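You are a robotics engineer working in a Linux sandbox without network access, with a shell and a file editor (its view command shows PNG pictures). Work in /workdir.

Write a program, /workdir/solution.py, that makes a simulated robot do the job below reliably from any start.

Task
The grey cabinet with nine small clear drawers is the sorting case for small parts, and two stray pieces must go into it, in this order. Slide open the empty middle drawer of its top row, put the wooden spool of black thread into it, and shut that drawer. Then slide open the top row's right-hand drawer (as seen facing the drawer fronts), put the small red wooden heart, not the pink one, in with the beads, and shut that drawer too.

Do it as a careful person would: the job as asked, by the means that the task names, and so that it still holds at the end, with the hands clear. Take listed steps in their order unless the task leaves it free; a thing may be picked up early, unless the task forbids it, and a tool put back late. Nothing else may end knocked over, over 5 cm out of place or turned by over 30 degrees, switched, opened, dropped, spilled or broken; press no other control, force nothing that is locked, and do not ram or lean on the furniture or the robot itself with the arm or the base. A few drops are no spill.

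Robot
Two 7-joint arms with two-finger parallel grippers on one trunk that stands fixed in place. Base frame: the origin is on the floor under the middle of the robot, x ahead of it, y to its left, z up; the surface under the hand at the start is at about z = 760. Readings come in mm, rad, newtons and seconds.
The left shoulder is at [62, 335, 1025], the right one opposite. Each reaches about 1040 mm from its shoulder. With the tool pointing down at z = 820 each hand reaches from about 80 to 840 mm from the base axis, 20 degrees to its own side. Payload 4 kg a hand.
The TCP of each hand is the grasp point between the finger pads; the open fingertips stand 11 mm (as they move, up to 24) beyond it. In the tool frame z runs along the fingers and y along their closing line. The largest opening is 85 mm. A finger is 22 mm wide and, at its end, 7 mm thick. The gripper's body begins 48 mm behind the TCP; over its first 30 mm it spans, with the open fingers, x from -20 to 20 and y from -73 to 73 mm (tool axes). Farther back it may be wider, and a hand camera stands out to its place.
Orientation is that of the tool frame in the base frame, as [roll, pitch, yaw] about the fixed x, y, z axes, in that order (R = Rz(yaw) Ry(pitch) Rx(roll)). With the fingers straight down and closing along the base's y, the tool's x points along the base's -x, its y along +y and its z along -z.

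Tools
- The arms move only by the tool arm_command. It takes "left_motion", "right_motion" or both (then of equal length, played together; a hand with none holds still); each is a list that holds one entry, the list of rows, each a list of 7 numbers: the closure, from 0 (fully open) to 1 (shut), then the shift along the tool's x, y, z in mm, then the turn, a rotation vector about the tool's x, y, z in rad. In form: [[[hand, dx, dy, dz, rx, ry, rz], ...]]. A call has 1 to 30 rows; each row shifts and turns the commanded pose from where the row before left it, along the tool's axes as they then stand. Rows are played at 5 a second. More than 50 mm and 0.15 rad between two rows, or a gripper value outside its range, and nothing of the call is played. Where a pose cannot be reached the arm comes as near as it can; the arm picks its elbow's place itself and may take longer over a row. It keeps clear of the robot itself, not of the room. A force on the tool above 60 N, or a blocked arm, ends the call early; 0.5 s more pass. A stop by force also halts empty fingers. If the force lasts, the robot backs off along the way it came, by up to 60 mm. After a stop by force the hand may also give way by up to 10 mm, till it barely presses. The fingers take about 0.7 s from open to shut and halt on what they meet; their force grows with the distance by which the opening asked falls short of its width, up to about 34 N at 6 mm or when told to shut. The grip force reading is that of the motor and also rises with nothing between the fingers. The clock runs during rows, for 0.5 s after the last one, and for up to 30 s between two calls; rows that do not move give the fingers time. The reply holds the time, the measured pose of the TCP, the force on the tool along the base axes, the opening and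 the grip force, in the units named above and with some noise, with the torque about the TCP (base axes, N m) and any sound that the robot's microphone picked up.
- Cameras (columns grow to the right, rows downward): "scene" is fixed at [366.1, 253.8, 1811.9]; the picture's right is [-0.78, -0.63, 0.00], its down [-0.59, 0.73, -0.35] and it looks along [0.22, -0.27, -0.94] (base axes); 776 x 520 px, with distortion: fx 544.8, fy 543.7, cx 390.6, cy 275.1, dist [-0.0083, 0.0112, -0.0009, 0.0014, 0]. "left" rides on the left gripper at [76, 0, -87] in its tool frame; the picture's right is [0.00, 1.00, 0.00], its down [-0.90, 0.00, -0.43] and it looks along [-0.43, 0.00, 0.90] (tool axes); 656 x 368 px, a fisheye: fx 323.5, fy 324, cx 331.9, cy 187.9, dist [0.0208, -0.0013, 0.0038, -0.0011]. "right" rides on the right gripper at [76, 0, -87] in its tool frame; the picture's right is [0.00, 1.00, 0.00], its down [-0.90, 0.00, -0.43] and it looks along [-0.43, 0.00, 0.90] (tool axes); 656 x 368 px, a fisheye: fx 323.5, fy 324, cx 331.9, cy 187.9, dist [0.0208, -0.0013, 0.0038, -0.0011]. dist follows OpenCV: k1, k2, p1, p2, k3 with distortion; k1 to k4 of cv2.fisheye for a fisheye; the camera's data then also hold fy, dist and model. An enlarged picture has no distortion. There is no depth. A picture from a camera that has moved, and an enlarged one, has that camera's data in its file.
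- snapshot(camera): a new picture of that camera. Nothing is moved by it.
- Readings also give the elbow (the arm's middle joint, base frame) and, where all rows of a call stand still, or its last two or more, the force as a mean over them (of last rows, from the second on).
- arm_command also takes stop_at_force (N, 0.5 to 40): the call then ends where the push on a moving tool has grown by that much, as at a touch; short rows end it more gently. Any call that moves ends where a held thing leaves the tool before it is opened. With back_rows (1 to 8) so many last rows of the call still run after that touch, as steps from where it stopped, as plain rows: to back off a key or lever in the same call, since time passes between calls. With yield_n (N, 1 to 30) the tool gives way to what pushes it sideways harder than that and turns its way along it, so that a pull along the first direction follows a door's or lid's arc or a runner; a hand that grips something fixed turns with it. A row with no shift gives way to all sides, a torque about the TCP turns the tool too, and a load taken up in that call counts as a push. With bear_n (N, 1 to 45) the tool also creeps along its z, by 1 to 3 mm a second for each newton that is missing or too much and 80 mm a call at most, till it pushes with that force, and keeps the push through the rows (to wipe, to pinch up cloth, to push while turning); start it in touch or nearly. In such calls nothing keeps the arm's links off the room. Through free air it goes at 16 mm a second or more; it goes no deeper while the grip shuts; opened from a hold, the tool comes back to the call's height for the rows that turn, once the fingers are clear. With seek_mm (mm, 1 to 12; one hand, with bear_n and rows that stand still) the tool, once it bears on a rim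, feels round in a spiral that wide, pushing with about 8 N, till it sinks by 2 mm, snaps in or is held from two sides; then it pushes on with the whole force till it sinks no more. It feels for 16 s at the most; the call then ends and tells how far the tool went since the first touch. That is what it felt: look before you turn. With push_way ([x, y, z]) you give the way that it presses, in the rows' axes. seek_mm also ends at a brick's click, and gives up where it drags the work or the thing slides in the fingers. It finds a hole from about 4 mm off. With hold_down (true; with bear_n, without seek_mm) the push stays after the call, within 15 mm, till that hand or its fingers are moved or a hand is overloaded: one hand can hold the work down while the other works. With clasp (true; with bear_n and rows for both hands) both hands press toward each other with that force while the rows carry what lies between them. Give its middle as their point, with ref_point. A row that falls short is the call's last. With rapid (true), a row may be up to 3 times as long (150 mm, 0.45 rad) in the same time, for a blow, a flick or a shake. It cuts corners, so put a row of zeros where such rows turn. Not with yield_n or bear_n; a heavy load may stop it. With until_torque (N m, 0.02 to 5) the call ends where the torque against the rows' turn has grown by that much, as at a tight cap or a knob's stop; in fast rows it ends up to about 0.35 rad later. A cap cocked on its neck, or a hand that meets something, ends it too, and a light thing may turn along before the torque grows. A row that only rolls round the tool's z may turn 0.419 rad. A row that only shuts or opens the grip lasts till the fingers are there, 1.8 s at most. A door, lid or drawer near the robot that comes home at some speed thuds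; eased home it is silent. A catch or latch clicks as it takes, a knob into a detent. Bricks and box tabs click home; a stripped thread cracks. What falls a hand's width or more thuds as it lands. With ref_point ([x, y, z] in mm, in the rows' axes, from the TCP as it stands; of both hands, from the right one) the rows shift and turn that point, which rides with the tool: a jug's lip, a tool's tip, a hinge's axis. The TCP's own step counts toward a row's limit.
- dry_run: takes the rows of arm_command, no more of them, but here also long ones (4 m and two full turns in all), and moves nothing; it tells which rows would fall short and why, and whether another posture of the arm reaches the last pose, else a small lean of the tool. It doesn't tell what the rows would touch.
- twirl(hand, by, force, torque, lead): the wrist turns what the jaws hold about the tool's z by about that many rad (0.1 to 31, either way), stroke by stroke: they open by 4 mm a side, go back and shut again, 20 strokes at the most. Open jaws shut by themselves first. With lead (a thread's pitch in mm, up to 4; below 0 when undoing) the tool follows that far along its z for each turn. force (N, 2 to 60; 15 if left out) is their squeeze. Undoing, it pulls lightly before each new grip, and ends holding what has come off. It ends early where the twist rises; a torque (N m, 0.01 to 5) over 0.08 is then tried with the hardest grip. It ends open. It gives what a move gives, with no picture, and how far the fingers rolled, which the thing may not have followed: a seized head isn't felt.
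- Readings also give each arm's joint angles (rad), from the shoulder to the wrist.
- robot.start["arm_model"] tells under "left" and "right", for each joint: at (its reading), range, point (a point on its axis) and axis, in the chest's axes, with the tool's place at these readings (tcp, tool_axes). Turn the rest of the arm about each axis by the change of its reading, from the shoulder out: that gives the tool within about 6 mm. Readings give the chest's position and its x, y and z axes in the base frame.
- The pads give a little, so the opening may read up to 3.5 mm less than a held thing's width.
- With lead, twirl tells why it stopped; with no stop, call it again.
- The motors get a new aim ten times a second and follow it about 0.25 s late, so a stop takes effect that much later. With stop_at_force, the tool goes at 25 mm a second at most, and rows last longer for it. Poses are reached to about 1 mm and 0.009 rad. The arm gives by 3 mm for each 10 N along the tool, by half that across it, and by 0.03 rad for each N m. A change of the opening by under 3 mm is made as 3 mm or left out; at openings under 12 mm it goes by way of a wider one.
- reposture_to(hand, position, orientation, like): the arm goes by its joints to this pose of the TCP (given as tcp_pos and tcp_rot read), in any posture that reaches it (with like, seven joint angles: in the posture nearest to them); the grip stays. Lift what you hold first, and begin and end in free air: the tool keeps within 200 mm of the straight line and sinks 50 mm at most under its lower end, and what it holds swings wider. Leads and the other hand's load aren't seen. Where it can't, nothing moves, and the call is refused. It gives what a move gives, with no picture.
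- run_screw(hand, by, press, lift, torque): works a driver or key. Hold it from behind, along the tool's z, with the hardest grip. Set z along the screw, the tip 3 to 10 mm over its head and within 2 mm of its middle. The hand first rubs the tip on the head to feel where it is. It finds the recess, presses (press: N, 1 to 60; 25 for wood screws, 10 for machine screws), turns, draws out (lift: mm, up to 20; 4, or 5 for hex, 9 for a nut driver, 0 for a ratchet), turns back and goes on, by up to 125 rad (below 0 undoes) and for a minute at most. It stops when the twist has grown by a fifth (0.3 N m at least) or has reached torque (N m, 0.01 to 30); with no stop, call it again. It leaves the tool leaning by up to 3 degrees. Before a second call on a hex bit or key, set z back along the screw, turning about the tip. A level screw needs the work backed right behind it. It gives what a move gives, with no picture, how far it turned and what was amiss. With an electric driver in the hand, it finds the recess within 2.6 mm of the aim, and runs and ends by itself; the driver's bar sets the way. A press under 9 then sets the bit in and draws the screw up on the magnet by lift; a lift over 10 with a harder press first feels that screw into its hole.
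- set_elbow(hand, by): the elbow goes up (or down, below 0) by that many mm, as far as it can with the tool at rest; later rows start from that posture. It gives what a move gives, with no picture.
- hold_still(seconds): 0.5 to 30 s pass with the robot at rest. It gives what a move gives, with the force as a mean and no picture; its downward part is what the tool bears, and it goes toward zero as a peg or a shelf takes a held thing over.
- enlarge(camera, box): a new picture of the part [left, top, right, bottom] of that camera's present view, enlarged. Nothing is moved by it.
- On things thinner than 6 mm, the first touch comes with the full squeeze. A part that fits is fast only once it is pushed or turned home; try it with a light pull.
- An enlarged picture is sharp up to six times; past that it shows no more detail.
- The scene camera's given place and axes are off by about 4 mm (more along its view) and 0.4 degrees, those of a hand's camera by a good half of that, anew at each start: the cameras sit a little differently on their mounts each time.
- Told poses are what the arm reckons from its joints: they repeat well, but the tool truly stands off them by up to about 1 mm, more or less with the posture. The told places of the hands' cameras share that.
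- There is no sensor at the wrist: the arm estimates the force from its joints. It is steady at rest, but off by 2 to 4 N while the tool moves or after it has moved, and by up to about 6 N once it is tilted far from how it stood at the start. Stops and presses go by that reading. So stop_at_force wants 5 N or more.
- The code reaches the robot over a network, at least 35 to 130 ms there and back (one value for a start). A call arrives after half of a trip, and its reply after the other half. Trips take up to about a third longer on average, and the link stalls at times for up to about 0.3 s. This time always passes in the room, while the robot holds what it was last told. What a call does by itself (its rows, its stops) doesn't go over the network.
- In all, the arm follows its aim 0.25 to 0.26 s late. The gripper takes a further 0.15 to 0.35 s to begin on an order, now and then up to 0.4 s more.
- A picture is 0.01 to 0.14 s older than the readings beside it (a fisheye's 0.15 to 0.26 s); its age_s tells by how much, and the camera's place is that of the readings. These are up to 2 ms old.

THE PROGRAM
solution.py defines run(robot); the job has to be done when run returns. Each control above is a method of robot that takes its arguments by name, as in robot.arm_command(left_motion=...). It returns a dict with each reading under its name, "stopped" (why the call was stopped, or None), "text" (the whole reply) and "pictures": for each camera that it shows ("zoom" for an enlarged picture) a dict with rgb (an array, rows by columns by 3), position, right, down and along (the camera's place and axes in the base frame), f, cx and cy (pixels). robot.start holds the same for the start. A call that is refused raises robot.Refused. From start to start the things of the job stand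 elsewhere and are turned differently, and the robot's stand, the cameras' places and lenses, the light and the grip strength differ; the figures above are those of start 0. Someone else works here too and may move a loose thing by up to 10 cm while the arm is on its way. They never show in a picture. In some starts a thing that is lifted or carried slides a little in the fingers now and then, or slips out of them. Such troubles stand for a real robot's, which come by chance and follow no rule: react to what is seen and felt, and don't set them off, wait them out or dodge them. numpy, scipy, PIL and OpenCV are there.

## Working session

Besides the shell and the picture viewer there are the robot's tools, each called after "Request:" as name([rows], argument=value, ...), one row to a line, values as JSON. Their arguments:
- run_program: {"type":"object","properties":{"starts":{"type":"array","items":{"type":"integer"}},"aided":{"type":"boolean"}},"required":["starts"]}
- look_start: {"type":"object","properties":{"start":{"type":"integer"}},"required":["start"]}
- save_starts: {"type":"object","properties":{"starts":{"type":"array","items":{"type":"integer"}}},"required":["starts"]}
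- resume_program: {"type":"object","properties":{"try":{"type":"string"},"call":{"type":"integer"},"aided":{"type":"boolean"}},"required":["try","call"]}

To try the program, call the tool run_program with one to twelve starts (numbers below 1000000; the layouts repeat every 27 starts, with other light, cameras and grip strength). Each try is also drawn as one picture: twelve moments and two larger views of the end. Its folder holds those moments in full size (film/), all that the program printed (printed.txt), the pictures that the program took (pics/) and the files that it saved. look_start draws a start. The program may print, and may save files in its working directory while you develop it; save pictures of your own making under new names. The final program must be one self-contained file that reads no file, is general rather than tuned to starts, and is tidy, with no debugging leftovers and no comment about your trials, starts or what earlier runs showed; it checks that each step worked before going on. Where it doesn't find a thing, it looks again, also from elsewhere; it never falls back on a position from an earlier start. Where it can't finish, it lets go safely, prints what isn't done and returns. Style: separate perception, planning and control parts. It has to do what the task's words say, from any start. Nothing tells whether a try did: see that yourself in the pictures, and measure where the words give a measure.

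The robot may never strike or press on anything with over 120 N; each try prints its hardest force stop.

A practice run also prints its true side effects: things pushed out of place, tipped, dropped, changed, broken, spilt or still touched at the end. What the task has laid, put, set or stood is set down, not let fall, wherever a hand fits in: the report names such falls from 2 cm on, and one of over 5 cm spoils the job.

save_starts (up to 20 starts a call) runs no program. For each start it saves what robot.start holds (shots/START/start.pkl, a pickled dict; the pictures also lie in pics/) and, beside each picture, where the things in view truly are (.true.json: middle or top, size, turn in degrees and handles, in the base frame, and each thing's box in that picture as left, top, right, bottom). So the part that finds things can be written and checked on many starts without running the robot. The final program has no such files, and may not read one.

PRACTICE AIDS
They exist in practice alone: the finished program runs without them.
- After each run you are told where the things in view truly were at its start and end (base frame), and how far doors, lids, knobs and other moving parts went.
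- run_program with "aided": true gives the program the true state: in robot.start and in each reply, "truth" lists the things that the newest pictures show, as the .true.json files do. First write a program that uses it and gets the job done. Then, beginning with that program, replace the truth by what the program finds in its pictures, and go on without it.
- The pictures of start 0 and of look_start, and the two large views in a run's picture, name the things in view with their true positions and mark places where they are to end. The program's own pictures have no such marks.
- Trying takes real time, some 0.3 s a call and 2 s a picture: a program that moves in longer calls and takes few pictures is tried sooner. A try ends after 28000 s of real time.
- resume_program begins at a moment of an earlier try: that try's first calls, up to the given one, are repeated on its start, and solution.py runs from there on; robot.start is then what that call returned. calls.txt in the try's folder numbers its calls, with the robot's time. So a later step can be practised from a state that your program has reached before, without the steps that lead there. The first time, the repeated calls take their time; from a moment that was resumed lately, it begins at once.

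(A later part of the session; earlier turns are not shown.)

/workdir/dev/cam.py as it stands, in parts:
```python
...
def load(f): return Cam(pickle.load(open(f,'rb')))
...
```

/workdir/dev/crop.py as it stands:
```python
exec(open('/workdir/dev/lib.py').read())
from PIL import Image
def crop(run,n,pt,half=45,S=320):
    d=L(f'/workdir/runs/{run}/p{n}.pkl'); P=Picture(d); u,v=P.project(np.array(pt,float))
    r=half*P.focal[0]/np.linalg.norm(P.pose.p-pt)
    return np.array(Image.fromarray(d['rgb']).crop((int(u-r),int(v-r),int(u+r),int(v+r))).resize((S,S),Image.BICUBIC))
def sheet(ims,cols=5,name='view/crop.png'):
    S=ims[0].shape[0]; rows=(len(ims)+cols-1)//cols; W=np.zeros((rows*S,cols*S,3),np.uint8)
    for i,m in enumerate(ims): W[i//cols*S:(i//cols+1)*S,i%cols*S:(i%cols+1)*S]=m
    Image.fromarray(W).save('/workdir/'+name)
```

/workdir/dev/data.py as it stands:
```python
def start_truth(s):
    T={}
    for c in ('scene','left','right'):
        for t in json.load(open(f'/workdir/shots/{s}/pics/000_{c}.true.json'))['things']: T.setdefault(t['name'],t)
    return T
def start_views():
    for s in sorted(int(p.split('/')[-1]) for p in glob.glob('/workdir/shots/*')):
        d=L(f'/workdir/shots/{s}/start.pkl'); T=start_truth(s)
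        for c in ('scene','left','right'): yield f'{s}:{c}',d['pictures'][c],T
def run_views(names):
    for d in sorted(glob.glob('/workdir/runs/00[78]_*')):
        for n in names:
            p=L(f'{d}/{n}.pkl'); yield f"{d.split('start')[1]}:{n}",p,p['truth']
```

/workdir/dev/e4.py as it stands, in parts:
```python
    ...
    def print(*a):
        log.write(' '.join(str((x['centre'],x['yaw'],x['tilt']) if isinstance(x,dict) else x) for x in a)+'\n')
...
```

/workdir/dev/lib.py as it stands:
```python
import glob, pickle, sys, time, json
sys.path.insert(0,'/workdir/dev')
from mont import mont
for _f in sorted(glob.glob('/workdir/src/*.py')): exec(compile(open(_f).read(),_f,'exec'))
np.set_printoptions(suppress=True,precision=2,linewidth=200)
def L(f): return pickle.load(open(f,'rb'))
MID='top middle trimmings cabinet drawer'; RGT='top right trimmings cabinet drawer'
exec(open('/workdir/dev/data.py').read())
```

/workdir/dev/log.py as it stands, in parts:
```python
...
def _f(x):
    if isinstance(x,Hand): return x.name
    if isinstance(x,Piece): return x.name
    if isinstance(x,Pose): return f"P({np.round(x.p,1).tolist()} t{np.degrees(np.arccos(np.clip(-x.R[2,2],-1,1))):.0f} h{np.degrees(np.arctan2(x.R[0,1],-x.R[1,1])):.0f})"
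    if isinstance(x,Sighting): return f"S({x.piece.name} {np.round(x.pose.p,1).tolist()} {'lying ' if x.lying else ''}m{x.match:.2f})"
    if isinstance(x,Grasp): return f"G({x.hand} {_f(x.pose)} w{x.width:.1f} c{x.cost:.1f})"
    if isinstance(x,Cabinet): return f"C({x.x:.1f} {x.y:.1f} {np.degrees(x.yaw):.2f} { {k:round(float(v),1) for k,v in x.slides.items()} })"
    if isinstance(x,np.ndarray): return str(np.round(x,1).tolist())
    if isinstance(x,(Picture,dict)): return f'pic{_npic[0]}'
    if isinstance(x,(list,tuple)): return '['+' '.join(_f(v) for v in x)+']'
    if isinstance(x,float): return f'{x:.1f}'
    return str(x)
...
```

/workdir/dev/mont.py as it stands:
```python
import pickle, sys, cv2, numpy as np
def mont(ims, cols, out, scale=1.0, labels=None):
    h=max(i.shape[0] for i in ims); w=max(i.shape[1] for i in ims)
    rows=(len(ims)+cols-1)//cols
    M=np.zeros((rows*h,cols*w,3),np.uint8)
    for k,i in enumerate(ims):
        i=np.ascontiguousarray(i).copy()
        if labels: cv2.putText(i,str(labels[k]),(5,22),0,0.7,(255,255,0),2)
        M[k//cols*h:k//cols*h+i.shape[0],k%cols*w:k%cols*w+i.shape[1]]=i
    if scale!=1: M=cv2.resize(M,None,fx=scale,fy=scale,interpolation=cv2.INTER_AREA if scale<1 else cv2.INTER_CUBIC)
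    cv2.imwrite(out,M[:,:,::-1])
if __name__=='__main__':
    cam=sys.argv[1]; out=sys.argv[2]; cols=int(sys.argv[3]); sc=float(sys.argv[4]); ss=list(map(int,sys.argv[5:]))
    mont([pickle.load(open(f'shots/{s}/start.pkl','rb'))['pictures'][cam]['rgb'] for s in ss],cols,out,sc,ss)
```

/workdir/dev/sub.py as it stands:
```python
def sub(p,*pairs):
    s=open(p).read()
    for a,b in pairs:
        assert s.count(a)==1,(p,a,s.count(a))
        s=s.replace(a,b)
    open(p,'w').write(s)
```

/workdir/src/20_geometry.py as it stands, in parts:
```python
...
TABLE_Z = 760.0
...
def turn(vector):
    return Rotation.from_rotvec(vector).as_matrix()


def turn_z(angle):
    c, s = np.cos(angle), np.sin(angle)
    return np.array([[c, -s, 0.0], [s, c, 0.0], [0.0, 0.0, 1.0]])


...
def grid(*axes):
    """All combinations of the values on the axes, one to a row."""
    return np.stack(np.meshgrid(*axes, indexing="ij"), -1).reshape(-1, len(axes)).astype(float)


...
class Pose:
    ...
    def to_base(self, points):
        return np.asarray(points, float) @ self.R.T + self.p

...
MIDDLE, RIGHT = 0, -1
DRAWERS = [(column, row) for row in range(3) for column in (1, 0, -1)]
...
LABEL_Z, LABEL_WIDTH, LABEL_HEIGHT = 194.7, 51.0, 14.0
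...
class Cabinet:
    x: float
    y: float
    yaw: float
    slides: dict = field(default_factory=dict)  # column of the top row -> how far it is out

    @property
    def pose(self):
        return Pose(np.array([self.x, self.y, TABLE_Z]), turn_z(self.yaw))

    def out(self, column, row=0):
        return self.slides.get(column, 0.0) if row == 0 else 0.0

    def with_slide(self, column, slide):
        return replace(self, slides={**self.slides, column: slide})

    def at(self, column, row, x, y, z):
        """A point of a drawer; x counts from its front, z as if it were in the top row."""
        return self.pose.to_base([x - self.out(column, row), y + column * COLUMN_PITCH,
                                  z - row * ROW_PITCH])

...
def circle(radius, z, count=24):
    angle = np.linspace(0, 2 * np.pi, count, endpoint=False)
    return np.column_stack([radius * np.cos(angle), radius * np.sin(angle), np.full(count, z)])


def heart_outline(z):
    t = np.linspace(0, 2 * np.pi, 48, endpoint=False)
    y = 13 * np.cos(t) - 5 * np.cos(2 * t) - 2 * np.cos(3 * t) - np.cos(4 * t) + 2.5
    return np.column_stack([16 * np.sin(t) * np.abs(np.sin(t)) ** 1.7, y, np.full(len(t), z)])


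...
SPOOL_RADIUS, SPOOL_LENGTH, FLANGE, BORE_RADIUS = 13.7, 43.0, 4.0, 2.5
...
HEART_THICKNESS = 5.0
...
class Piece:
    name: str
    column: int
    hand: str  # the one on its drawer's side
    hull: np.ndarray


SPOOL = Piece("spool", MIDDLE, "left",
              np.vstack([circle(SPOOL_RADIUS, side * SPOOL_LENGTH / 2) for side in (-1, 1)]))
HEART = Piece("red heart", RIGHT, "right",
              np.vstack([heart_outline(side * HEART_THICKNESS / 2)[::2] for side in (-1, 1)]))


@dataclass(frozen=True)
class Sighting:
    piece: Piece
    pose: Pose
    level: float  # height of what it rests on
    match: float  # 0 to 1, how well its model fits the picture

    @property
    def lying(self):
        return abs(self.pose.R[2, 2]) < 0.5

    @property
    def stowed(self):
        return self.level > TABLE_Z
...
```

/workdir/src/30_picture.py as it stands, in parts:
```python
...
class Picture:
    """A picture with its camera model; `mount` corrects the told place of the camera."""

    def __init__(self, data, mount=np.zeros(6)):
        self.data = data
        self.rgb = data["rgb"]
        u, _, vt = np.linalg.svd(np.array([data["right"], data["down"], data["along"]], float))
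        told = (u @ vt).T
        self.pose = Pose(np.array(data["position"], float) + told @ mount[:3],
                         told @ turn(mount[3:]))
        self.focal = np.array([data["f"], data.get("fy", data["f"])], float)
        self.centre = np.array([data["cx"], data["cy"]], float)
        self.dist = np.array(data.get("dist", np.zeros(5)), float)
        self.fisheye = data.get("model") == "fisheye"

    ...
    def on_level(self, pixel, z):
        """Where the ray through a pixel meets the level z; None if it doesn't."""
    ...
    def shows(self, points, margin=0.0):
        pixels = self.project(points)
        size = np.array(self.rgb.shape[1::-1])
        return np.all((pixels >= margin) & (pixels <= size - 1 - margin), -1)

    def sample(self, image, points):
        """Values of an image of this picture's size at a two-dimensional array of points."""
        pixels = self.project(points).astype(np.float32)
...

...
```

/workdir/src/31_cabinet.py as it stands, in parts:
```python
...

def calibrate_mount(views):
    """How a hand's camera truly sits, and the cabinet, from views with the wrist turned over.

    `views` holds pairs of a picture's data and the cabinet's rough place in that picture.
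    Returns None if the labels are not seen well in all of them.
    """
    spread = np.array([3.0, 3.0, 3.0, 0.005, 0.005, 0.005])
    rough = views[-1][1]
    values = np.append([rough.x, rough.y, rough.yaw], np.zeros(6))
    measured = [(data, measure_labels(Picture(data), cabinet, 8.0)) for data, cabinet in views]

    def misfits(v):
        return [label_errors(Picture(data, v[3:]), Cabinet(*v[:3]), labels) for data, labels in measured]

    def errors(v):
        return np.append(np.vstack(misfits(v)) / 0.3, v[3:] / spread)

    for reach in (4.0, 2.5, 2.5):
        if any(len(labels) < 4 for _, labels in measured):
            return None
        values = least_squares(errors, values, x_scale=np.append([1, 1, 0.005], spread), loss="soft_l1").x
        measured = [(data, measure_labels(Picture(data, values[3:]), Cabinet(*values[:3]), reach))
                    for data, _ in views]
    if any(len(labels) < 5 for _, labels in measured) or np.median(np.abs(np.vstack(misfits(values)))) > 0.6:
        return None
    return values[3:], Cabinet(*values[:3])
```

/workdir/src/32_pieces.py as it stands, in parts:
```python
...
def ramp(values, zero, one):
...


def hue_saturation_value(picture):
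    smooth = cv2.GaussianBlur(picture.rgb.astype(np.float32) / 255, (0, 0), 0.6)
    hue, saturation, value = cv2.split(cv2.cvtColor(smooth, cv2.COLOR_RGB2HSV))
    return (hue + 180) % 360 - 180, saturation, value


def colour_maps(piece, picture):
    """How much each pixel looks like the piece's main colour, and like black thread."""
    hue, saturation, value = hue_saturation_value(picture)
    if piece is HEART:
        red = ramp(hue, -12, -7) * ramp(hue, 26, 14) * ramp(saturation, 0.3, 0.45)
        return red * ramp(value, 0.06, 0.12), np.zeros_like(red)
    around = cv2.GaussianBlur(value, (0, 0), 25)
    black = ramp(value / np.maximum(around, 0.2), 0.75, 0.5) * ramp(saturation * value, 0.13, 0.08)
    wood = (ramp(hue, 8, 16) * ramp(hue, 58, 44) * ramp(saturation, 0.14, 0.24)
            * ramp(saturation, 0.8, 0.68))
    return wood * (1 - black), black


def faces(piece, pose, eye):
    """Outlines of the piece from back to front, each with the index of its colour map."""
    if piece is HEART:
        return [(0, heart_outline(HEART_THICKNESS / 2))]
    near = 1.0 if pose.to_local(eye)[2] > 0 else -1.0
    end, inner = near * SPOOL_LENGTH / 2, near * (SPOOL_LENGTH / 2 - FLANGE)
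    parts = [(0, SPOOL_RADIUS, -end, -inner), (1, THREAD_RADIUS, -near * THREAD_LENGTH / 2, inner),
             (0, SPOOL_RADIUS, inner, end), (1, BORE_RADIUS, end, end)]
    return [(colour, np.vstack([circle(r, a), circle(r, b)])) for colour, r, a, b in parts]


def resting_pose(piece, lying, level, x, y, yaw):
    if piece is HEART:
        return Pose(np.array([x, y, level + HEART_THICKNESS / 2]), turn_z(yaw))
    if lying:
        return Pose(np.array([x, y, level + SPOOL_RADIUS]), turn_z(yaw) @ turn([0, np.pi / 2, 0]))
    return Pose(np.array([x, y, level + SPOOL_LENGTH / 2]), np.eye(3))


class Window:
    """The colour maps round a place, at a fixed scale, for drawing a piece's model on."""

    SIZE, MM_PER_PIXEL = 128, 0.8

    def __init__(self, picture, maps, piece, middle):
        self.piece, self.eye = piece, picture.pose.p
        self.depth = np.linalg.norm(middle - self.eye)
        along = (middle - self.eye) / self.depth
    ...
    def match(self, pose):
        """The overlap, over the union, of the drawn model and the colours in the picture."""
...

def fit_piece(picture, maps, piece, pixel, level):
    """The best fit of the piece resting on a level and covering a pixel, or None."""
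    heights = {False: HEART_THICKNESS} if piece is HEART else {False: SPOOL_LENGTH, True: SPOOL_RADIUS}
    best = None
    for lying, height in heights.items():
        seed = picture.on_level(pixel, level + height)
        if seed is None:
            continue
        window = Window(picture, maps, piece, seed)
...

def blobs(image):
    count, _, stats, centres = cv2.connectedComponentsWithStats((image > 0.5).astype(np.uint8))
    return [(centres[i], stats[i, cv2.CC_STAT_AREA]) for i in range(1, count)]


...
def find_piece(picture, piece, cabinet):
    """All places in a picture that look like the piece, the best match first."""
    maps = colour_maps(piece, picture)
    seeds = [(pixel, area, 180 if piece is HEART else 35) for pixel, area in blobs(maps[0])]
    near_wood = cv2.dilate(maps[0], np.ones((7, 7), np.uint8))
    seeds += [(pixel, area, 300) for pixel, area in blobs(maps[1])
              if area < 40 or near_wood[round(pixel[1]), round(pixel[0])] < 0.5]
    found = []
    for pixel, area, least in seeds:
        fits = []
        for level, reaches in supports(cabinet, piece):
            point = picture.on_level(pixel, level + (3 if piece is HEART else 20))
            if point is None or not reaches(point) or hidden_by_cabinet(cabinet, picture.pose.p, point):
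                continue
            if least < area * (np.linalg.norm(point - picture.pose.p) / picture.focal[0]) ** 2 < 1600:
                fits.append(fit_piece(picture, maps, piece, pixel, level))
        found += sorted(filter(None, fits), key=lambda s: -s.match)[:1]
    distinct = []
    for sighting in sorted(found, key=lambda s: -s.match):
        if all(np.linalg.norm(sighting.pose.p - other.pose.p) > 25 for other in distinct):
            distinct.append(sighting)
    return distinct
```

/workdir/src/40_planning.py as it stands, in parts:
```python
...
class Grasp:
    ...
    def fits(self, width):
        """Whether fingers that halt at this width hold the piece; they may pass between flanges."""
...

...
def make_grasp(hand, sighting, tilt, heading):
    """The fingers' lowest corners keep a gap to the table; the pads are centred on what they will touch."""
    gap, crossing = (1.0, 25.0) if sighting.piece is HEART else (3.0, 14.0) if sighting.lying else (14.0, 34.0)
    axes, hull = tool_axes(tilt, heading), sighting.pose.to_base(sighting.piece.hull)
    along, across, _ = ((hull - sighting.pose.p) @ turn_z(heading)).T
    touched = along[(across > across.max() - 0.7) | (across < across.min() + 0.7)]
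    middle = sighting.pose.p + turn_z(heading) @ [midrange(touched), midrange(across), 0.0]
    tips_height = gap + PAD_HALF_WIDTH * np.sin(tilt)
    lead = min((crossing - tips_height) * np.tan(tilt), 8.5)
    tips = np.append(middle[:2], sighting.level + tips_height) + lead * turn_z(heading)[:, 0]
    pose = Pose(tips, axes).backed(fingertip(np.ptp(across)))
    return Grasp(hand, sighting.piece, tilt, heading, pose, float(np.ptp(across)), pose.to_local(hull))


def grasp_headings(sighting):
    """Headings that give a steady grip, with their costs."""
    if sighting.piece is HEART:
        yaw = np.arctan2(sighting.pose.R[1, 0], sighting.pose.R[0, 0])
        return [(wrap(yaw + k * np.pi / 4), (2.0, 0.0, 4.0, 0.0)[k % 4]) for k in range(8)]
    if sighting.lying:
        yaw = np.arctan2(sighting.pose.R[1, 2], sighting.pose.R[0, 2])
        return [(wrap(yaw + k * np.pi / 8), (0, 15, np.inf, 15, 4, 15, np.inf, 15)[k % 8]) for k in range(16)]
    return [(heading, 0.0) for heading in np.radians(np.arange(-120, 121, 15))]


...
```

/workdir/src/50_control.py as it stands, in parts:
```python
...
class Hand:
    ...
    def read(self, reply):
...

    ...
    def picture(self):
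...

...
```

```bash
cd /workdir; cat > /tmp/c.py <<'E'
exec(open('/workdir/dev/crop.py').read())
ims=[]
for run,n,pt in [('019_start58',12,(585,-125,765)),('019_start58',13,(585,-125,765)),('019_start58',15,(585,-125,765)),('018_start130',0,0)][:3]:
    m=crop(run,n,pt,30); ims.append(m)
    hsv=cv2.cvtColor(m.astype(np.float32)/255,cv2.COLOR_RGB2HSV); print(n,hsv[150:170,150:170].reshape(-1,3).mean(0), m[150:170,150:170].reshape(-1,3).mean(0))
for n in (12,13,15):
    d=L(f'runs/019_start58/p{n}.pkl'); P=Picture(d); r=colour_maps(HEART,P)[0]
    d2=dict(d); d2['rgb']=np.dstack([(r*255).astype(np.uint8)]*3); pickle.dump(d2,open('runs/019_start58/p99.pkl','wb')); ims.append(crop('019_start58',99,(585,-125,765),30))
import os; os.remove('runs/019_start58/p99.pkl')
sheet(ims,3)
E
python3 /tmp/c.py; cat dev/t17.py
```

```text
12 [357.95   0.64   0.53] [135.41  48.86  50.52]
13 [352.94   0.44   0.79] [200.43 112.18 122.56]
15 [352.98   0.44   0.74] [188.95 105.14 114.95]
exec(open('/workdir/dev/lib.py').read())
import re
def pics(run):
    """(n, cabinet) for the pictures that were searched"""
    cab=None; out={}
    for l in open(f'{run}/log.txt'):
        m=re.findall(r'C\(([-\d.]+) ([-\d.]+) ([-\d.]+) (\{.*?\})\)',l)
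        if m and ('look_at_drawer' in l or 'calibrate' in l): x,y,a,s=m[-1]; cab=Cabinet(float(x),float(y),np.radians(float(a)),eval(s))
        m=re.search(r'(?:look_at|sight).*pic(\d+)',l)
        if m and cab: out[int(m.group(1))]=cab
    return out
if __name__=='__main__':
  piece=SPOOL if sys.argv[1]=='s' else HEART
  for run in sorted(sum([glob.glob(g) for g in sys.argv[2:]],[])):
    o=[]
    for n,cab in pics(run).items():
        P=Picture(L(f'{run}/p{n}.pkl'))
        f=[s for s in find_piece(P,piece,cab) if np.linalg.norm(s.pose.p-P.pose.p)<430 and s.match>0.35 and not (s.match>0.75 and not s.lying)]
        if f: o.append(f'{n}:'+','.join(f"{s.pose.p.round().astype(int).tolist()}{'L' if s.lying else ''}{s.match:.2f}".replace(' ','') for s in f))
    print(run[5:],*o)
```

View /workdir/view/crop.png

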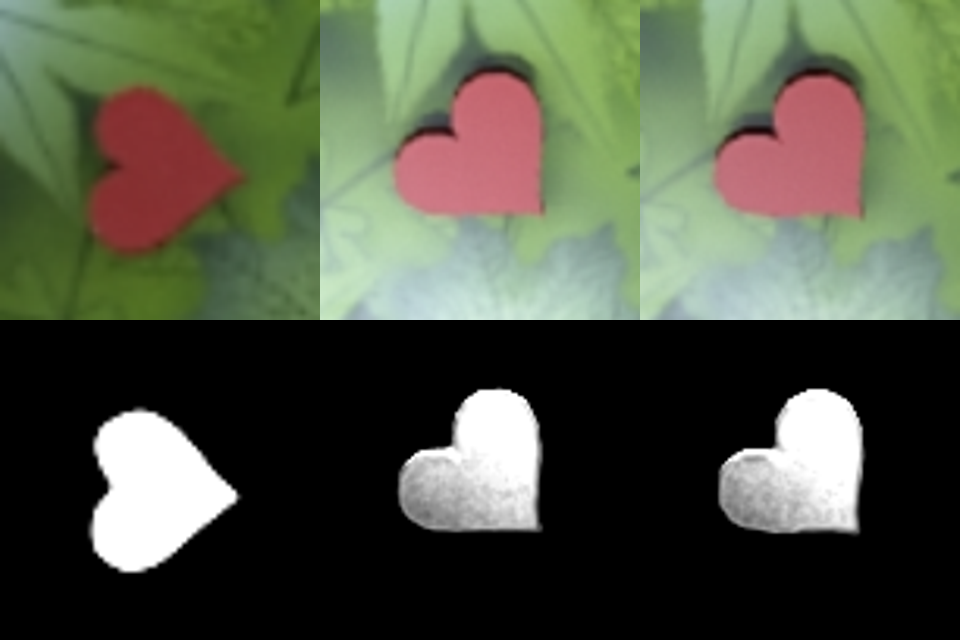

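```bash
cd /workdir; cat > dev/t23.py <<'E'
exec(open('/workdir/dev/lib.py').read())
import re
red=[];pink=[]
for run in sorted(glob.glob('runs/01[3-79]_*')+glob.glob('runs/02*')):
    try: txt=open(run+'/log.txt').read()
    except: continue
    m=re.search(r'calibrate.*C\(([-\d.]+) ([-\d.]+)',txt); cx,cy=float(m.group(1)),float(m.group(2))
    pk=np.array([round((cx-30)/50)*50+30-65,round((cy-20)/50)*50+20-486,765.])
    def hsv(P,pt):
        h,s,v=hue_saturation_value(P); pts=(pt+grid([-4,0,4],[-4,0,4],[0]))[None]
        return [float(np.median(P.sample(i,pts))) for i in (h,s,v)]
    for m in re.finditer(r'sight  \[red heart pic(\d+)\]  -> S\(red heart (\[.*?\]) m([\d.]+)',txt):
        P=Picture(L(f'{run}/p{m.group(1)}.pkl')); pt=np.array(eval(m.group(2)))+[0,0,2.5]
        red.append(hsv(P,pt)+[float(m.group(3)),np.linalg.norm(P.pose.p-pt),int(run[5:8])*1000+int(run.split('start')[1])])
    for f in glob.glob(run+'/p*.pkl'):
        P=Picture(L(f))
        if P.fisheye and P.shows(pk,10) and np.linalg.norm(P.pose.p-pk)<480:
            x=hsv(P,pk)
            if abs(x[0])<50 and x[1]>0.1: pink.append(x+[0,np.linalg.norm(P.pose.p-pk),int(run[5:8])*1000+int(run.split('start')[1])])
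red=np.array(red);pink=np.array(pink); print(len(red),len(pink))
print(red[np.argsort(red[:,1])][:12]); print(np.percentile(red,[0,5,50,95,100],axis=0)); print(np.percentile(pink,[0,5,50,95,100],axis=0))
import matplotlib; matplotlib.use('Agg'); import matplotlib.pyplot as plt
plt.figure(figsize=(8,6)); plt.scatter(red[:,0],red[:,1],c='r',s=10); plt.scatter(pink[:,0],pink[:,1],c='m',s=10,marker='x'); plt.grid(); plt.xlim(-45,30); plt.savefig('view/hs.png')
E
python3 dev/t23.py
```

```text
126 59
[[   -6.93     0.45     0.74     0.78   190.05 19058.  ]
 [   -4.16     0.48     0.88     0.9    190.88 17120.  ]
 [   -0.6      0.49     0.81     0.93   190.37 15057.  ]
 [   -0.15     0.49     0.99     0.93   191.43 13066.  ]
 [   -1.54     0.49     0.69     0.93   190.36 13061.  ]
 [    1.11     0.5      0.88     0.93   190.98 16065.  ]
 [   -2.67     0.51     0.74     0.93   191.59 15062.  ]
 [   -5.16     0.51     0.66     0.92   190.88 16068.  ]
 [   -1.33     0.51     0.7      0.92   191.12 16070.  ]
 [    1.62     0.51     0.83     0.91   190.54 19130.  ]
 [    2.05     0.52     0.82     0.91   191.21 14071.  ]
 [   -0.43     0.52     0.84     0.93   306.71 15057.  ]]
[[   -6.93     0.45     0.41     0.78   176.94 13054.  ]
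 [   -2.88     0.51     0.5      0.89   190.55 13056.  ]
 [    1.1      0.65     0.66     0.92   212.66 16067.5 ]
 [    3.85     0.74     0.84     0.94   306.57 19058.  ]
 [    4.48     0.76     0.99     0.95   408.73 19130.  ]]
[[  -43.23     0.14     0.09     0.     229.1  13054.  ]
 [  -32.5      0.38     0.56     0.     245.91 13057.6 ]
 [  -21.21     0.44     0.74     0.     373.51 16067.  ]
 [  -12.07     0.49     0.92     0.     466.45 19056.  ]
 [   35.43     0.5      1.       0.     469.94 19130.  ]]Traceback (most recent call last):
  File "/workdir/dev/t23.py", line 22, in <module>
    import matplotlib; matplotlib.use('Agg'); import matplotlib.pyplot as plt
    ^^^^^^^^^^^^^^^^^
ModuleNotFoundError: No module named 'matplotlib'
```

```bash
cd /workdir; cat > dev/t24.py <<'E'
exec(open('/workdir/dev/lib.py').read())
import re
red=[];pink=[]
for run in sorted(glob.glob('runs/01[3-79]_*')+glob.glob('runs/02*')):
    try: txt=open(run+'/log.txt').read()
    except: continue
    m=re.search(r'calibrate.*C\(([-\d.]+) ([-\d.]+)',txt); cx,cy=float(m.group(1)),float(m.group(2))
    cab=Cabinet(cx,cy,0.); gains={}
    for f in sorted(glob.glob(run+'/p*.pkl'),key=lambda f:int(f.split('/p')[-1][:-4]))[:6]:
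        d=L(f); P=Picture(d); key=round(d['f'],2)
        if key in gains or not P.fisheye: continue
        pts=np.array([[cab.at(c,0,0,y,LABEL_Z) for y in (-20,20)] for c in (-1,0,1)])
        rgb=np.median(P.sample(P.rgb.astype(np.float32),pts).reshape(-1,3),0); gains[key]=rgb
    print(run,[g.round() for g in gains.values()])
    pk=np.array([round((cx-30)/50)*50+30-65,round((cy-20)/50)*50+20-486,765.])
    def hsv(P,pt):
        g=gains[round(P.data['f'],2)]; pts=(pt+grid([-4,0,4],[-4,0,4],[0]))[None]
        c=np.median(P.sample(P.rgb.astype(np.float32),pts).reshape(-1,3),0)
        o=[]
        for x in (c,c/g*g.mean()):
            h,s,v=cv2.cvtColor((x/255).astype(np.float32)[None,None],cv2.COLOR_RGB2HSV)[0,0]; o+=[(h+180)%360-180,s]
        return o+[v]
    for m in re.finditer(r'sight  \[red heart pic(\d+)\]  -> S\(red heart (\[.*?\]) m([\d.]+)',txt):
        P=Picture(L(f'{run}/p{m.group(1)}.pkl')); pt=np.array(eval(m.group(2)))+[0,0,2.5]
        red.append(hsv(P,pt))
    for f in glob.glob(run+'/p*.pkl'):
        P=Picture(L(f))
        if P.fisheye and P.shows(pk,10) and np.linalg.norm(P.pose.p-pk)<480:
            x=hsv(P,pk)
            if abs(x[0])<50 and x[1]>0.3 and x[4]>0.4: pink.append(x)
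red=np.array(red);pink=np.array(pink); print(len(red),len(pink))
print(np.percentile(red,[0,5,50,95,100],axis=0)); print(np.percentile(pink,[0,5,50,95,100],axis=0)); print(pink[np.argsort(-pink[:,0])][:6])
E
python3 dev/t24.py
```

```text
runs/013_start54 [array([178., 171., 153.], dtype=float32)]
runs/013_start56 [array([195., 190., 189.], dtype=float32)]
runs/013_start58 [array([162., 172., 181.], dtype=float32)]
runs/013_start61 [array([182., 183., 181.], dtype=float32)]
runs/013_start66 [array([195., 195., 194.], dtype=float32)]
runs/013_start69 [array([179., 161., 147.], dtype=float32)]
runs/014_start71 [array([175., 168., 152.], dtype=float32)]
runs/014_start74 [array([175., 180., 180.], dtype=float32)]
runs/014_start79 [array([165., 156., 142.], dtype=float32)]
runs/014_start93 [array([139., 133., 128.], dtype=float32)]
runs/015_start55 [array([196., 195., 193.], dtype=float32)]
runs/015_start57 [array([134., 135., 142.], dtype=float32)]
runs/015_start59 [array([179., 169., 164.], dtype=float32)]
runs/015_start60 [array([174., 168., 165.], dtype=float32)]
runs/015_start62 [array([156., 149., 147.], dtype=float32)]
runs/015_start63 [array([224., 227., 205.], dtype=float32)]
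runs/016_start64 [array([143., 142., 138.], dtype=float32)]
runs/016_start65 [array([209., 205., 203.], dtype=float32)]
runs/016_start67 [array([168., 160., 147.], dtype=float32)]
runs/016_start68 [array([162., 167., 177.], dtype=float32)]
runs/016_start70 [array([150., 147., 143.], dtype=float32)]
runs/016_start72 [array([168., 163., 150.], dtype=float32)]
runs/017_start118 [array([216., 211., 206.], dtype=float32)]
runs/017_start120 [array([191., 189., 191.], dtype=float32)]
runs/017_start124 [array([189., 175., 159.], dtype=float32)]
runs/017_start127 [array([174., 169., 163.], dtype=float32)]
runs/017_start130 [array([228., 211., 194.], dtype=float32)]
runs/017_start131 [array([131., 127., 127.], dtype=float32)]
runs/017_start132 [array([180., 201., 208.], dtype=float32)]
runs/019_start130 [array([211., 196., 180.], dtype=float32)]
runs/019_start54 [array([208., 201., 184.], dtype=float32)]
runs/019_start56 [array([188., 182., 183.], dtype=float32)]
runs/019_start58 [array([151., 162., 170.], dtype=float32)]
runs/019_start61 [array([156., 158., 156.], dtype=float32)]
126 56
[[-6.64  0.45 -7.85  0.47  0.4 ]
 [-3.11  0.51 -3.22  0.49  0.49]
 [ 1.08  0.65  0.4   0.63  0.65]
 [ 3.76  0.74  2.31  0.72  0.83]
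 [ 4.46  0.76  3.02  0.75  0.99]]
[[-36.5    0.38 -51.08   0.35   0.54]
 [-30.32   0.41 -36.2    0.38   0.59]
 [-21.01   0.44 -29.62   0.42   0.71]
 [-12.3    0.49 -19.51   0.47   0.89]
 [-11.56   0.5  -11.84   0.49   1.  ]]
[[-11.56   0.48 -22.42   0.46   0.71]
 [-12.04   0.5  -20.12   0.49   0.57]
 [-12.05   0.49 -22.64   0.47   0.57]
 [-12.38   0.49 -22.96   0.47   0.62]
 [-12.39   0.49 -20.96   0.47   0.67]
 [-12.72   0.49 -21.16   0.48   0.62]]
```

```bash
cd /workdir; cat > dev/t24.py <<'E'
exec(open('/workdir/dev/lib.py').read())
import re
red=[];pink=[]
for run in sorted(glob.glob('runs/01[3-79]_*')+glob.glob('runs/02*')):
    try: txt=open(run+'/log.txt').read()
    except: continue
    gains={}; who={}; hand=None; tcp={}
    for l in txt.split('\n'):
        m=re.search(r'cmd (\w+) \d+ (\[.*?\])',l)
        if m: hand=m.group(1)
        m=re.search(r'(?:look_at|look_at_drawer|sight) .*pic(\d+)',l)
        if m: who[int(m.group(1))]=hand
    m=re.search(r'calibrate.*C\(([-\d.]+) ([-\d.]+)',txt); cx,cy=float(m.group(1)),float(m.group(2))
    cab=Cabinet(cx,cy,0.); g2={}
    for n in (1,2,3,4):
        d=L(f'{run}/p{n}.pkl'); P=Picture(d); h='left' if n%2 else 'right'
        pts=np.array([[cab.at(c,0,0,y,LABEL_Z) for y in (-20,20)] for c in (-1,0,1)])
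        rgb=np.median(P.sample(P.rgb.astype(np.float32),pts).reshape(-1,3),0); (gains if n>2 else g2)[h]=rgb
    if 'v' in sys.argv: print(run,[(g/g.mean()).round(2) for g in [gains['left'],g2['left'],gains['right'],g2['right']]])
    pk=np.array([round((cx-30)/50)*50+30-65,round((cy-20)/50)*50+20-486,765.])
    def hsv(P,pt,h):
        g=gains[h]; pts=(pt+grid([-4,0,4],[-4,0,4],[0]))[None]
        c=np.median(P.sample(P.rgb.astype(np.float32),pts).reshape(-1,3),0)
        o=[]
        for x in (c,c/g*g.mean()):
            h,s,v=cv2.cvtColor((x/255).astype(np.float32)[None,None],cv2.COLOR_RGB2HSV)[0,0]; o+=[(h+180)%360-180,s]
        return o+[v]
    for m in re.finditer(r'sight  \[red heart pic(\d+)\]  -> S\(red heart (\[.*?\]) m([\d.]+)',txt):
        P=Picture(L(f'{run}/p{m.group(1)}.pkl')); pt=np.array(eval(m.group(2)))+[0,0,2.5]
        red.append(hsv(P,pt,who[int(m.group(1))]))
    for n,h in who.items():
        P=Picture(L(f'{run}/p{n}.pkl'))
        if P.fisheye and P.shows(pk,10) and np.linalg.norm(P.pose.p-pk)<480:
            x=hsv(P,pk,h)
            if abs(x[0])<50 and x[1]>0.3 and x[4]>0.4: pink.append(x)
red=np.array(red);pink=np.array(pink); print(len(red),len(pink))
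print(np.percentile(red,[0,5,50,95,100],axis=0)); print(np.percentile(pink,[0,5,50,95,100],axis=0)); print(pink[np.argsort(-pink[:,2])][:4]); print(red[np.argsort(red[:,2])][:4])
E
python3 dev/t24.py v | tail -28
```

```text
runs/017_start127 [array([1.03, 1.01, 0.97], dtype=float32), array([1.03, 1.  , 0.97], dtype=float32), array([1.03, 1.  , 0.97], dtype=float32), array([1.03, 1.  , 0.97], dtype=float32)]
runs/017_start130 [array([1.08, 1.  , 0.92], dtype=float32), array([1.08, 1.  , 0.92], dtype=float32), array([1.03, 1.01, 0.95], dtype=float32), array([1.04, 1.01, 0.95], dtype=float32)]
runs/017_start131 [array([0.99, 1.  , 1.01], dtype=float32), array([1.02, 0.99, 0.99], dtype=float32), array([1.02, 0.99, 0.99], dtype=float32), array([1.02, 0.99, 0.99], dtype=float32)]
runs/017_start132 [array([0.9 , 1.02, 1.08], dtype=float32), array([0.92, 1.02, 1.06], dtype=float32), array([1.04, 1.  , 0.96], dtype=float32), array([1.05, 0.99, 0.96], dtype=float32)]
runs/019_start130 [array([1.08, 1.  , 0.92], dtype=float32), array([1.08, 1.  , 0.92], dtype=float32), array([1.03, 1.01, 0.96], dtype=float32), array([1.04, 1.01, 0.95], dtype=float32)]
runs/019_start54 [array([1.05, 1.01, 0.94], dtype=float32), array([1.05, 1.02, 0.93], dtype=float32), array([1.1, 1. , 0.9], dtype=float32), array([1.09, 1.  , 0.91], dtype=float32)]
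runs/019_start56 [array([1.02, 0.99, 0.99], dtype=float32), array([1.02, 0.99, 0.99], dtype=float32), array([1.05, 0.98, 0.97], dtype=float32), array([1.05, 0.98, 0.97], dtype=float32)]
runs/019_start58 [array([0.95, 1.  , 1.04], dtype=float32), array([0.94, 1.  , 1.06], dtype=float32), array([0.95, 1.  , 1.05], dtype=float32), array([0.95, 1.  , 1.05], dtype=float32)]
runs/019_start61 [array([1., 1., 1.], dtype=float32), array([1.  , 1.01, 1.  ], dtype=float32), array([0.97, 0.99, 1.04], dtype=float32), array([1., 1., 1.], dtype=float32)]
126 48
[[-6.64  0.45 -3.13  0.47  0.41]
 [-3.11  0.51 -1.95  0.5   0.49]
 [ 1.08  0.65  0.75  0.64  0.65]
 [ 3.76  0.74  2.24  0.71  0.83]
 [ 4.46  0.76  3.18  0.75  0.97]]
[[-36.5    0.38 -32.55   0.4    0.54]
 [-31.31   0.41 -27.89   0.41   0.6 ]
 [-21.24   0.44 -25.9    0.43   0.74]
 [-12.17   0.49 -20.23   0.45   0.9 ]
 [-11.56   0.5  -19.74   0.45   0.98]]
[[-18.23   0.45 -19.74   0.45   0.75]
 [-18.51   0.45 -20.03   0.45   0.85]
 [-18.55   0.44 -20.13   0.44   0.81]
 [-18.89   0.45 -20.42   0.45   0.86]]
[[-4.31  0.48 -3.13  0.47  0.87]
 [-4.81  0.51 -2.67  0.52  0.67]
 [-2.99  0.5  -2.16  0.5   0.75]
 [-6.64  0.45 -2.13  0.48  0.78]]
```

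```bash
cd /workdir; rm -rf /tmp/src_bak3; cp -r src /tmp/src_bak3; python3 - <<'E'
import sys; sys.path.insert(0,'dev')
from sub import sub
sub('src/20_geometry.py',
('''    hull: np.ndarray


SPOOL = Piece("spool", MIDDLE, "left",
              np.vstack([circle(SPOOL_RADIUS, side * SPOOL_LENGTH / 2) for side in (-1, 1)]))
HEART = Piece("red heart", RIGHT, "right",
              np.vstack([heart_outline(side * HEART_THICKNESS / 2)[::2] for side in (-1, 1)]))
''','''    hull: np.ndarray
    patches: list  # the middles of its patches of colour
    stances: list  # the turns with which it can rest


TIPPED = turn([np.pi / 2, 0.0, 0.0])
SPOOL = Piece("spool", MIDDLE, "left",
              np.vstack([circle(SPOOL_RADIUS, side * SPOOL_LENGTH / 2) for side in (-1, 1)]),
              [(0, 0, -20), (0, 0, 0), (0, 0, 20)], [np.eye(3), TIPPED])
HEART = Piece("red heart", RIGHT, "right",
              np.vstack([heart_outline(side * HEART_THICKNESS / 2)[::2] for side in (-1, 1)]),
              [(0, 2, HEART_THICKNESS / 2)], [np.eye(3), TIPPED @ turn_z(np.radians(47)), TIPPED @ turn_z(np.pi)])


def resting_pose(piece, stance, level, x, y, yaw):
    return Pose(np.array([x, y, level - (piece.hull @ stance[2]).min()]), turn_z(yaw) @ stance)


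def is_tipped(pose):
    """Whether a spool lies on its side, or a heart stands on its edge."""
    return abs(pose.R[2, 2]) < 0.5
'''),
('''    @property
    def lying(self):
        return abs(self.pose.R[2, 2]) < 0.5

''',''))
sub('src/30_picture.py',
('''    """A picture with its camera model; `mount` corrects the told place of the camera."""

    def __init__(self, data, mount=np.zeros(6)):
        self.data = data
        self.rgb = data["rgb"]
''','''    """A picture with its camera model; `mount` corrects the camera's told place, `white` its colour cast."""

    def __init__(self, data, mount=np.zeros(6), white=np.ones(3)):
        self.rgb, self.white = data["rgb"], white
'''))
sub('src/31_cabinet.py',
('''def calibrate_mount(views):''','''def measure_white(picture, cabinet):
    """How white looks to the camera, from the blank ends of the labels."""
    ends = np.array([[cabinet.at(column, row, 0.0, y, LABEL_Z) for y in (-20, 20)] for column, row in DRAWERS])
    colour = np.median(picture.sample(picture.rgb, ends[picture.shows(ends)][None])[0], 0)
    return colour / colour.mean()


def calibrate_mount(views):'''))
s=open('src/32_pieces.py').read()
a=s.index('def resting_pose'); b=s.index('class Window'); s=s[:a]+s[b:]
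a=s.index('def fit_piece'); b=s.index('def blobs')
s=s[:a]+'''def fit_piece(picture, maps, piece, stance, level, pixel):
    """The best fit of the piece resting so on a level, with a patch of it at a pixel; or None."""
    starts = []
    for yaw in np.radians(np.arange(0, 360, 20)):
        for patch in resting_pose(piece, stance, level, 0.0, 0.0, yaw).to_base(piece.patches):
            point = picture.on_level(pixel, patch[2])
            if point is None:
                return None
            starts.append(np.append((point - patch)[:2], yaw))
    window = Window(picture, maps, piece, resting_pose(piece, stance, level, *np.mean(starts, 0)).p)

    def misfit(values):
        return -window.match(resting_pose(piece, stance, level, *values))

    start = min(starts, key=misfit)
    if -misfit(start) < 0.25:
        return None
    simplex = np.vstack([start, start + np.diag([3.0, 3.0, 0.2])])
    result = minimize(misfit, start, method="Nelder-Mead",
                      options={"initial_simplex": simplex, "maxfev": 90, "xatol": 0.1, "fatol": 0.002})
    return Sighting(piece, resting_pose(piece, stance, level, *result.x), level, -result.fun)


'''+s[b:]
open('src/32_pieces.py','w').write(s)
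sub('src/32_pieces.py',
('''    smooth = cv2.GaussianBlur(picture.rgb.astype(np.float32) / 255, (0, 0), 0.6)
''','''    smooth = cv2.GaussianBlur((picture.rgb / picture.white / 255).astype(np.float32), (0, 0), 0.6)
'''),
('''ramp(hue, -12, -7) * ramp(hue, 26, 14) * ramp(saturation, 0.3, 0.45)''','''ramp(hue, -14, -8) * ramp(hue, 26, 14) * ramp(saturation, 0.28, 0.4)'''),
('''        return [(0, heart_outline(HEART_THICKNESS / 2))]
''','''        return [(0, heart_outline(HEART_THICKNESS * z)) for z in ((-0.4, 0.0, 0.4) if is_tipped(pose) else (0.5,))]
'''),
('''                fits.append(fit_piece(picture, maps, piece, pixel, level))
''','''                stances = piece.stances[:1] if piece is HEART and level > TABLE_Z else piece.stances
                fits += [fit_piece(picture, maps, piece, stance, level, pixel) for stance in stances]
'''))
sub('src/40_planning.py',
('''(3.0, 14.0) if sighting.lying else''','''(3.0, 14.0) if is_tipped(sighting.pose) else'''),
('''    if sighting.lying:
''','''    if is_tipped(sighting.pose):
'''))
sub('dev/log.py',("{'lying ' if x.lying else ''}","{'tipped ' if is_tipped(x.pose) else ''}"))
E
cat > dev/t25.py <<'E'
# detector over the logged pictures, with per-camera white
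import sys,re
SRC=sys.argv[1]
exec(open('/workdir/dev/lib.py').read().replace('/workdir/src/',SRC+'/'))
res={}
for run in sorted(sum([glob.glob(g) for g in sys.argv[3:]],[])):
    txt=open(run+'/log.txt').read(); hand=None; cab=None; who={}
    for l in txt.split('\n'):
        m=re.search(r'cmd (\w+) \d+ ',l)
        if m: hand=m.group(1)
        m=re.findall(r'C\(([-\d.]+) ([-\d.]+) ([-\d.]+) (\{.*?\})\)',l)
        if m and ('look_at_drawer' in l or 'calibrate' in l):
            x,y,a,s=m[-1]; cab=Cabinet(float(x),float(y),np.radians(float(a)),eval(s))
            if 'calibrate' in l: cab0=cab
        m=re.search(r'(?:look_at|sight) .*pic(\d+)',l)
        if m: who[int(m.group(1))]=(hand,cab)
    if 'measure_white' in globals(): W={h:measure_white(Picture(L(f'{run}/p{n}.pkl')),cab0) for h,n in (('left',3),('right',4))}
    for n,(h,cab) in who.items():
        d=L(f'{run}/p{n}.pkl'); P=Picture(d,white=W[h]) if 'measure_white' in globals() else Picture(d)
        for pc in (SPOOL,HEART):
            t=time.process_time()
            f=[(s.pose.p,s.match,abs(s.pose.R[2,2])<.5,np.linalg.norm(s.pose.p-P.pose.p)) for s in find_piece(P,pc,cab)]
            res[run[5:],n,pc.name]=(f,time.process_time()-t)
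pickle.dump(res,open(sys.argv[2],'wb'))
E
(time python3 dev/t25.py /tmp/src_bak3 /tmp/old.pkl 'runs/01[3-79]_*') 2>&1 | tail -3 &
(time timeout 570 python3 dev/t25.py /workdir/src /tmp/new.pkl 'runs/01[3-79]_*') 2>&1 | tail -5; wait
```

```text
real	1m52.694s
user	1m50.412s
sys	0m1.604s

real	3m34.336s
user	3m32.001s
sys	0m1.700s
```

```bash
cd /workdir; cat > dev/t26.py <<'E'
import pickle,numpy as np
O=pickle.load(open('/tmp/old.pkl','rb')); N=pickle.load(open('/tmp/new.pkl','rb'))
for name,thr in (('spool',.55),('red heart',.78)):
    d=[]; print(name,'time',np.mean([v[1] for k,v in O.items() if k[2]==name]),np.mean([v[1] for k,v in N.items() if k[2]==name]),np.max([v[1] for k,v in N.items() if k[2]==name]))
    for k in O:
        if k[2]!=name: continue
        o=[s for s in O[k][0] if s[3]<430]; n=[s for s in N[k][0] if s[3]<430]
        for s in n:
            m=[t for t in o if np.linalg.norm(t[0]-s[0])<15]
            if m and m[0][1]>thr:
                d.append((s[1]-m[0][1],np.linalg.norm(s[0]-m[0][0]),s[1]))
                if abs(d[-1][0])>0.1 or d[-1][1]>2 or s[1]<thr+.03: print('  changed',k[:2],m[0][0].round(),round(m[0][1],2),'->',s[0].round(),round(s[1],2),s[2])
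            elif s[1]>thr-(0.1 if name=='spool' else 0.16): print('  new',k[:2],s[0].round(),round(s[1],2),'tipped' if s[2] else '',[round(t[1],2) for t in m])
        for t in o:
            if t[1]>thr and not [s for s in n if np.linalg.norm(t[0]-s[0])<15]: print('  lost',k[:2],t)
    print(np.percentile(d,[0,5,50,95,100],axis=0).round(2))
E
python3 dev/t26.py
```

```text
spool time 0.30004053991558427 0.5683031724902596 1.7285857999999998
  new ('015_start59', 16) [747. 112. 774.] 0.53 tipped [np.float64(0.55)]
  new ('017_start124', 19) [1120. -216.  774.] 0.45 tipped [np.float64(0.47)]
  lost ('017_start124', 33) (array([383.21088368, 281.11543296, 781.5       ]), np.float64(0.5886071920394897), np.False_, np.float64(372.75954807548396))
  changed ('017_start132', 9) [514. 215. 782.] 0.72 -> [514. 215. 782.] 0.85 False
[[-0.03  0.01  0.59]
 [-0.02  0.05  0.74]
 [ 0.01  0.23  0.87]
 [ 0.04  0.54  0.94]
 [ 0.12  0.91  0.95]]
red heart time 0.06127687673701291 0.12311091952272732 0.6798823000000009
  new ('015_start55', 19) [ 631. -127.  916.] 0.62  [np.float64(0.62)]
  new ('015_start62', 17) [ 695. -185.  916.] 0.67  [np.float64(0.64)]
  new ('015_start62', 19) [ 684. -177.  916.] 0.7  [np.float64(0.71)]
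  new ('015_start62', 21) [ 682. -174.  916.] 0.74  [np.float64(0.7)]
  new ('016_start65', 22) [ 642. -132.  916.] 0.71  [np.float64(0.65)]
  new ('016_start67', 21) [ 649. -342.  774.] 0.76 tipped [np.float64(0.33)]
  new ('016_start67', 21) [ 645. -131.  916.] 0.66  [np.float64(0.64)]
  new ('016_start67', 27) [ 647. -339.  774.] 0.83 tipped [np.float64(0.31)]
  new ('016_start67', 27) [ 643. -123.  916.] 0.75  [np.float64(0.75)]
  new ('016_start67', 29) [ 646. -339.  770.] 0.69 tipped [np.float64(0.32)]
  new ('016_start67', 34) [ 648. -343.  770.] 0.87 tipped [np.float64(0.38)]
  new ('016_start68', 18) [695. -83. 916.] 0.69  [np.float64(0.65)]
  new ('016_start70', 18) [ 693. -120.  916.] 0.69  [np.float64(0.66)]
  new ('017_start124', 20) [ 684. -133.  916.] 0.62  [np.float64(0.61)]
  new ('017_start124', 22) [ 686. -125.  916.] 0.64  [np.float64(0.65)]
  new ('017_start130', 29) [704. -65. 774.] 0.62 tipped []
  new ('019_start56', 19) [ 689. -127.  916.] 0.63  [np.float64(0.64)]
  changed ('019_start58', 13) [ 586. -126.  762.] 0.79 -> [ 585. -126.  762.] 0.94 False
  changed ('019_start58', 15) [ 585. -126.  762.] 0.81 -> [ 585. -126.  762.] 0.94 False
[[-0.02  0.03  0.83]
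 [-0.01  0.08  0.88]
 [ 0.    0.25  0.92]
 [ 0.02  0.65  0.94]
 [ 0.15  1.09  0.95]]
```

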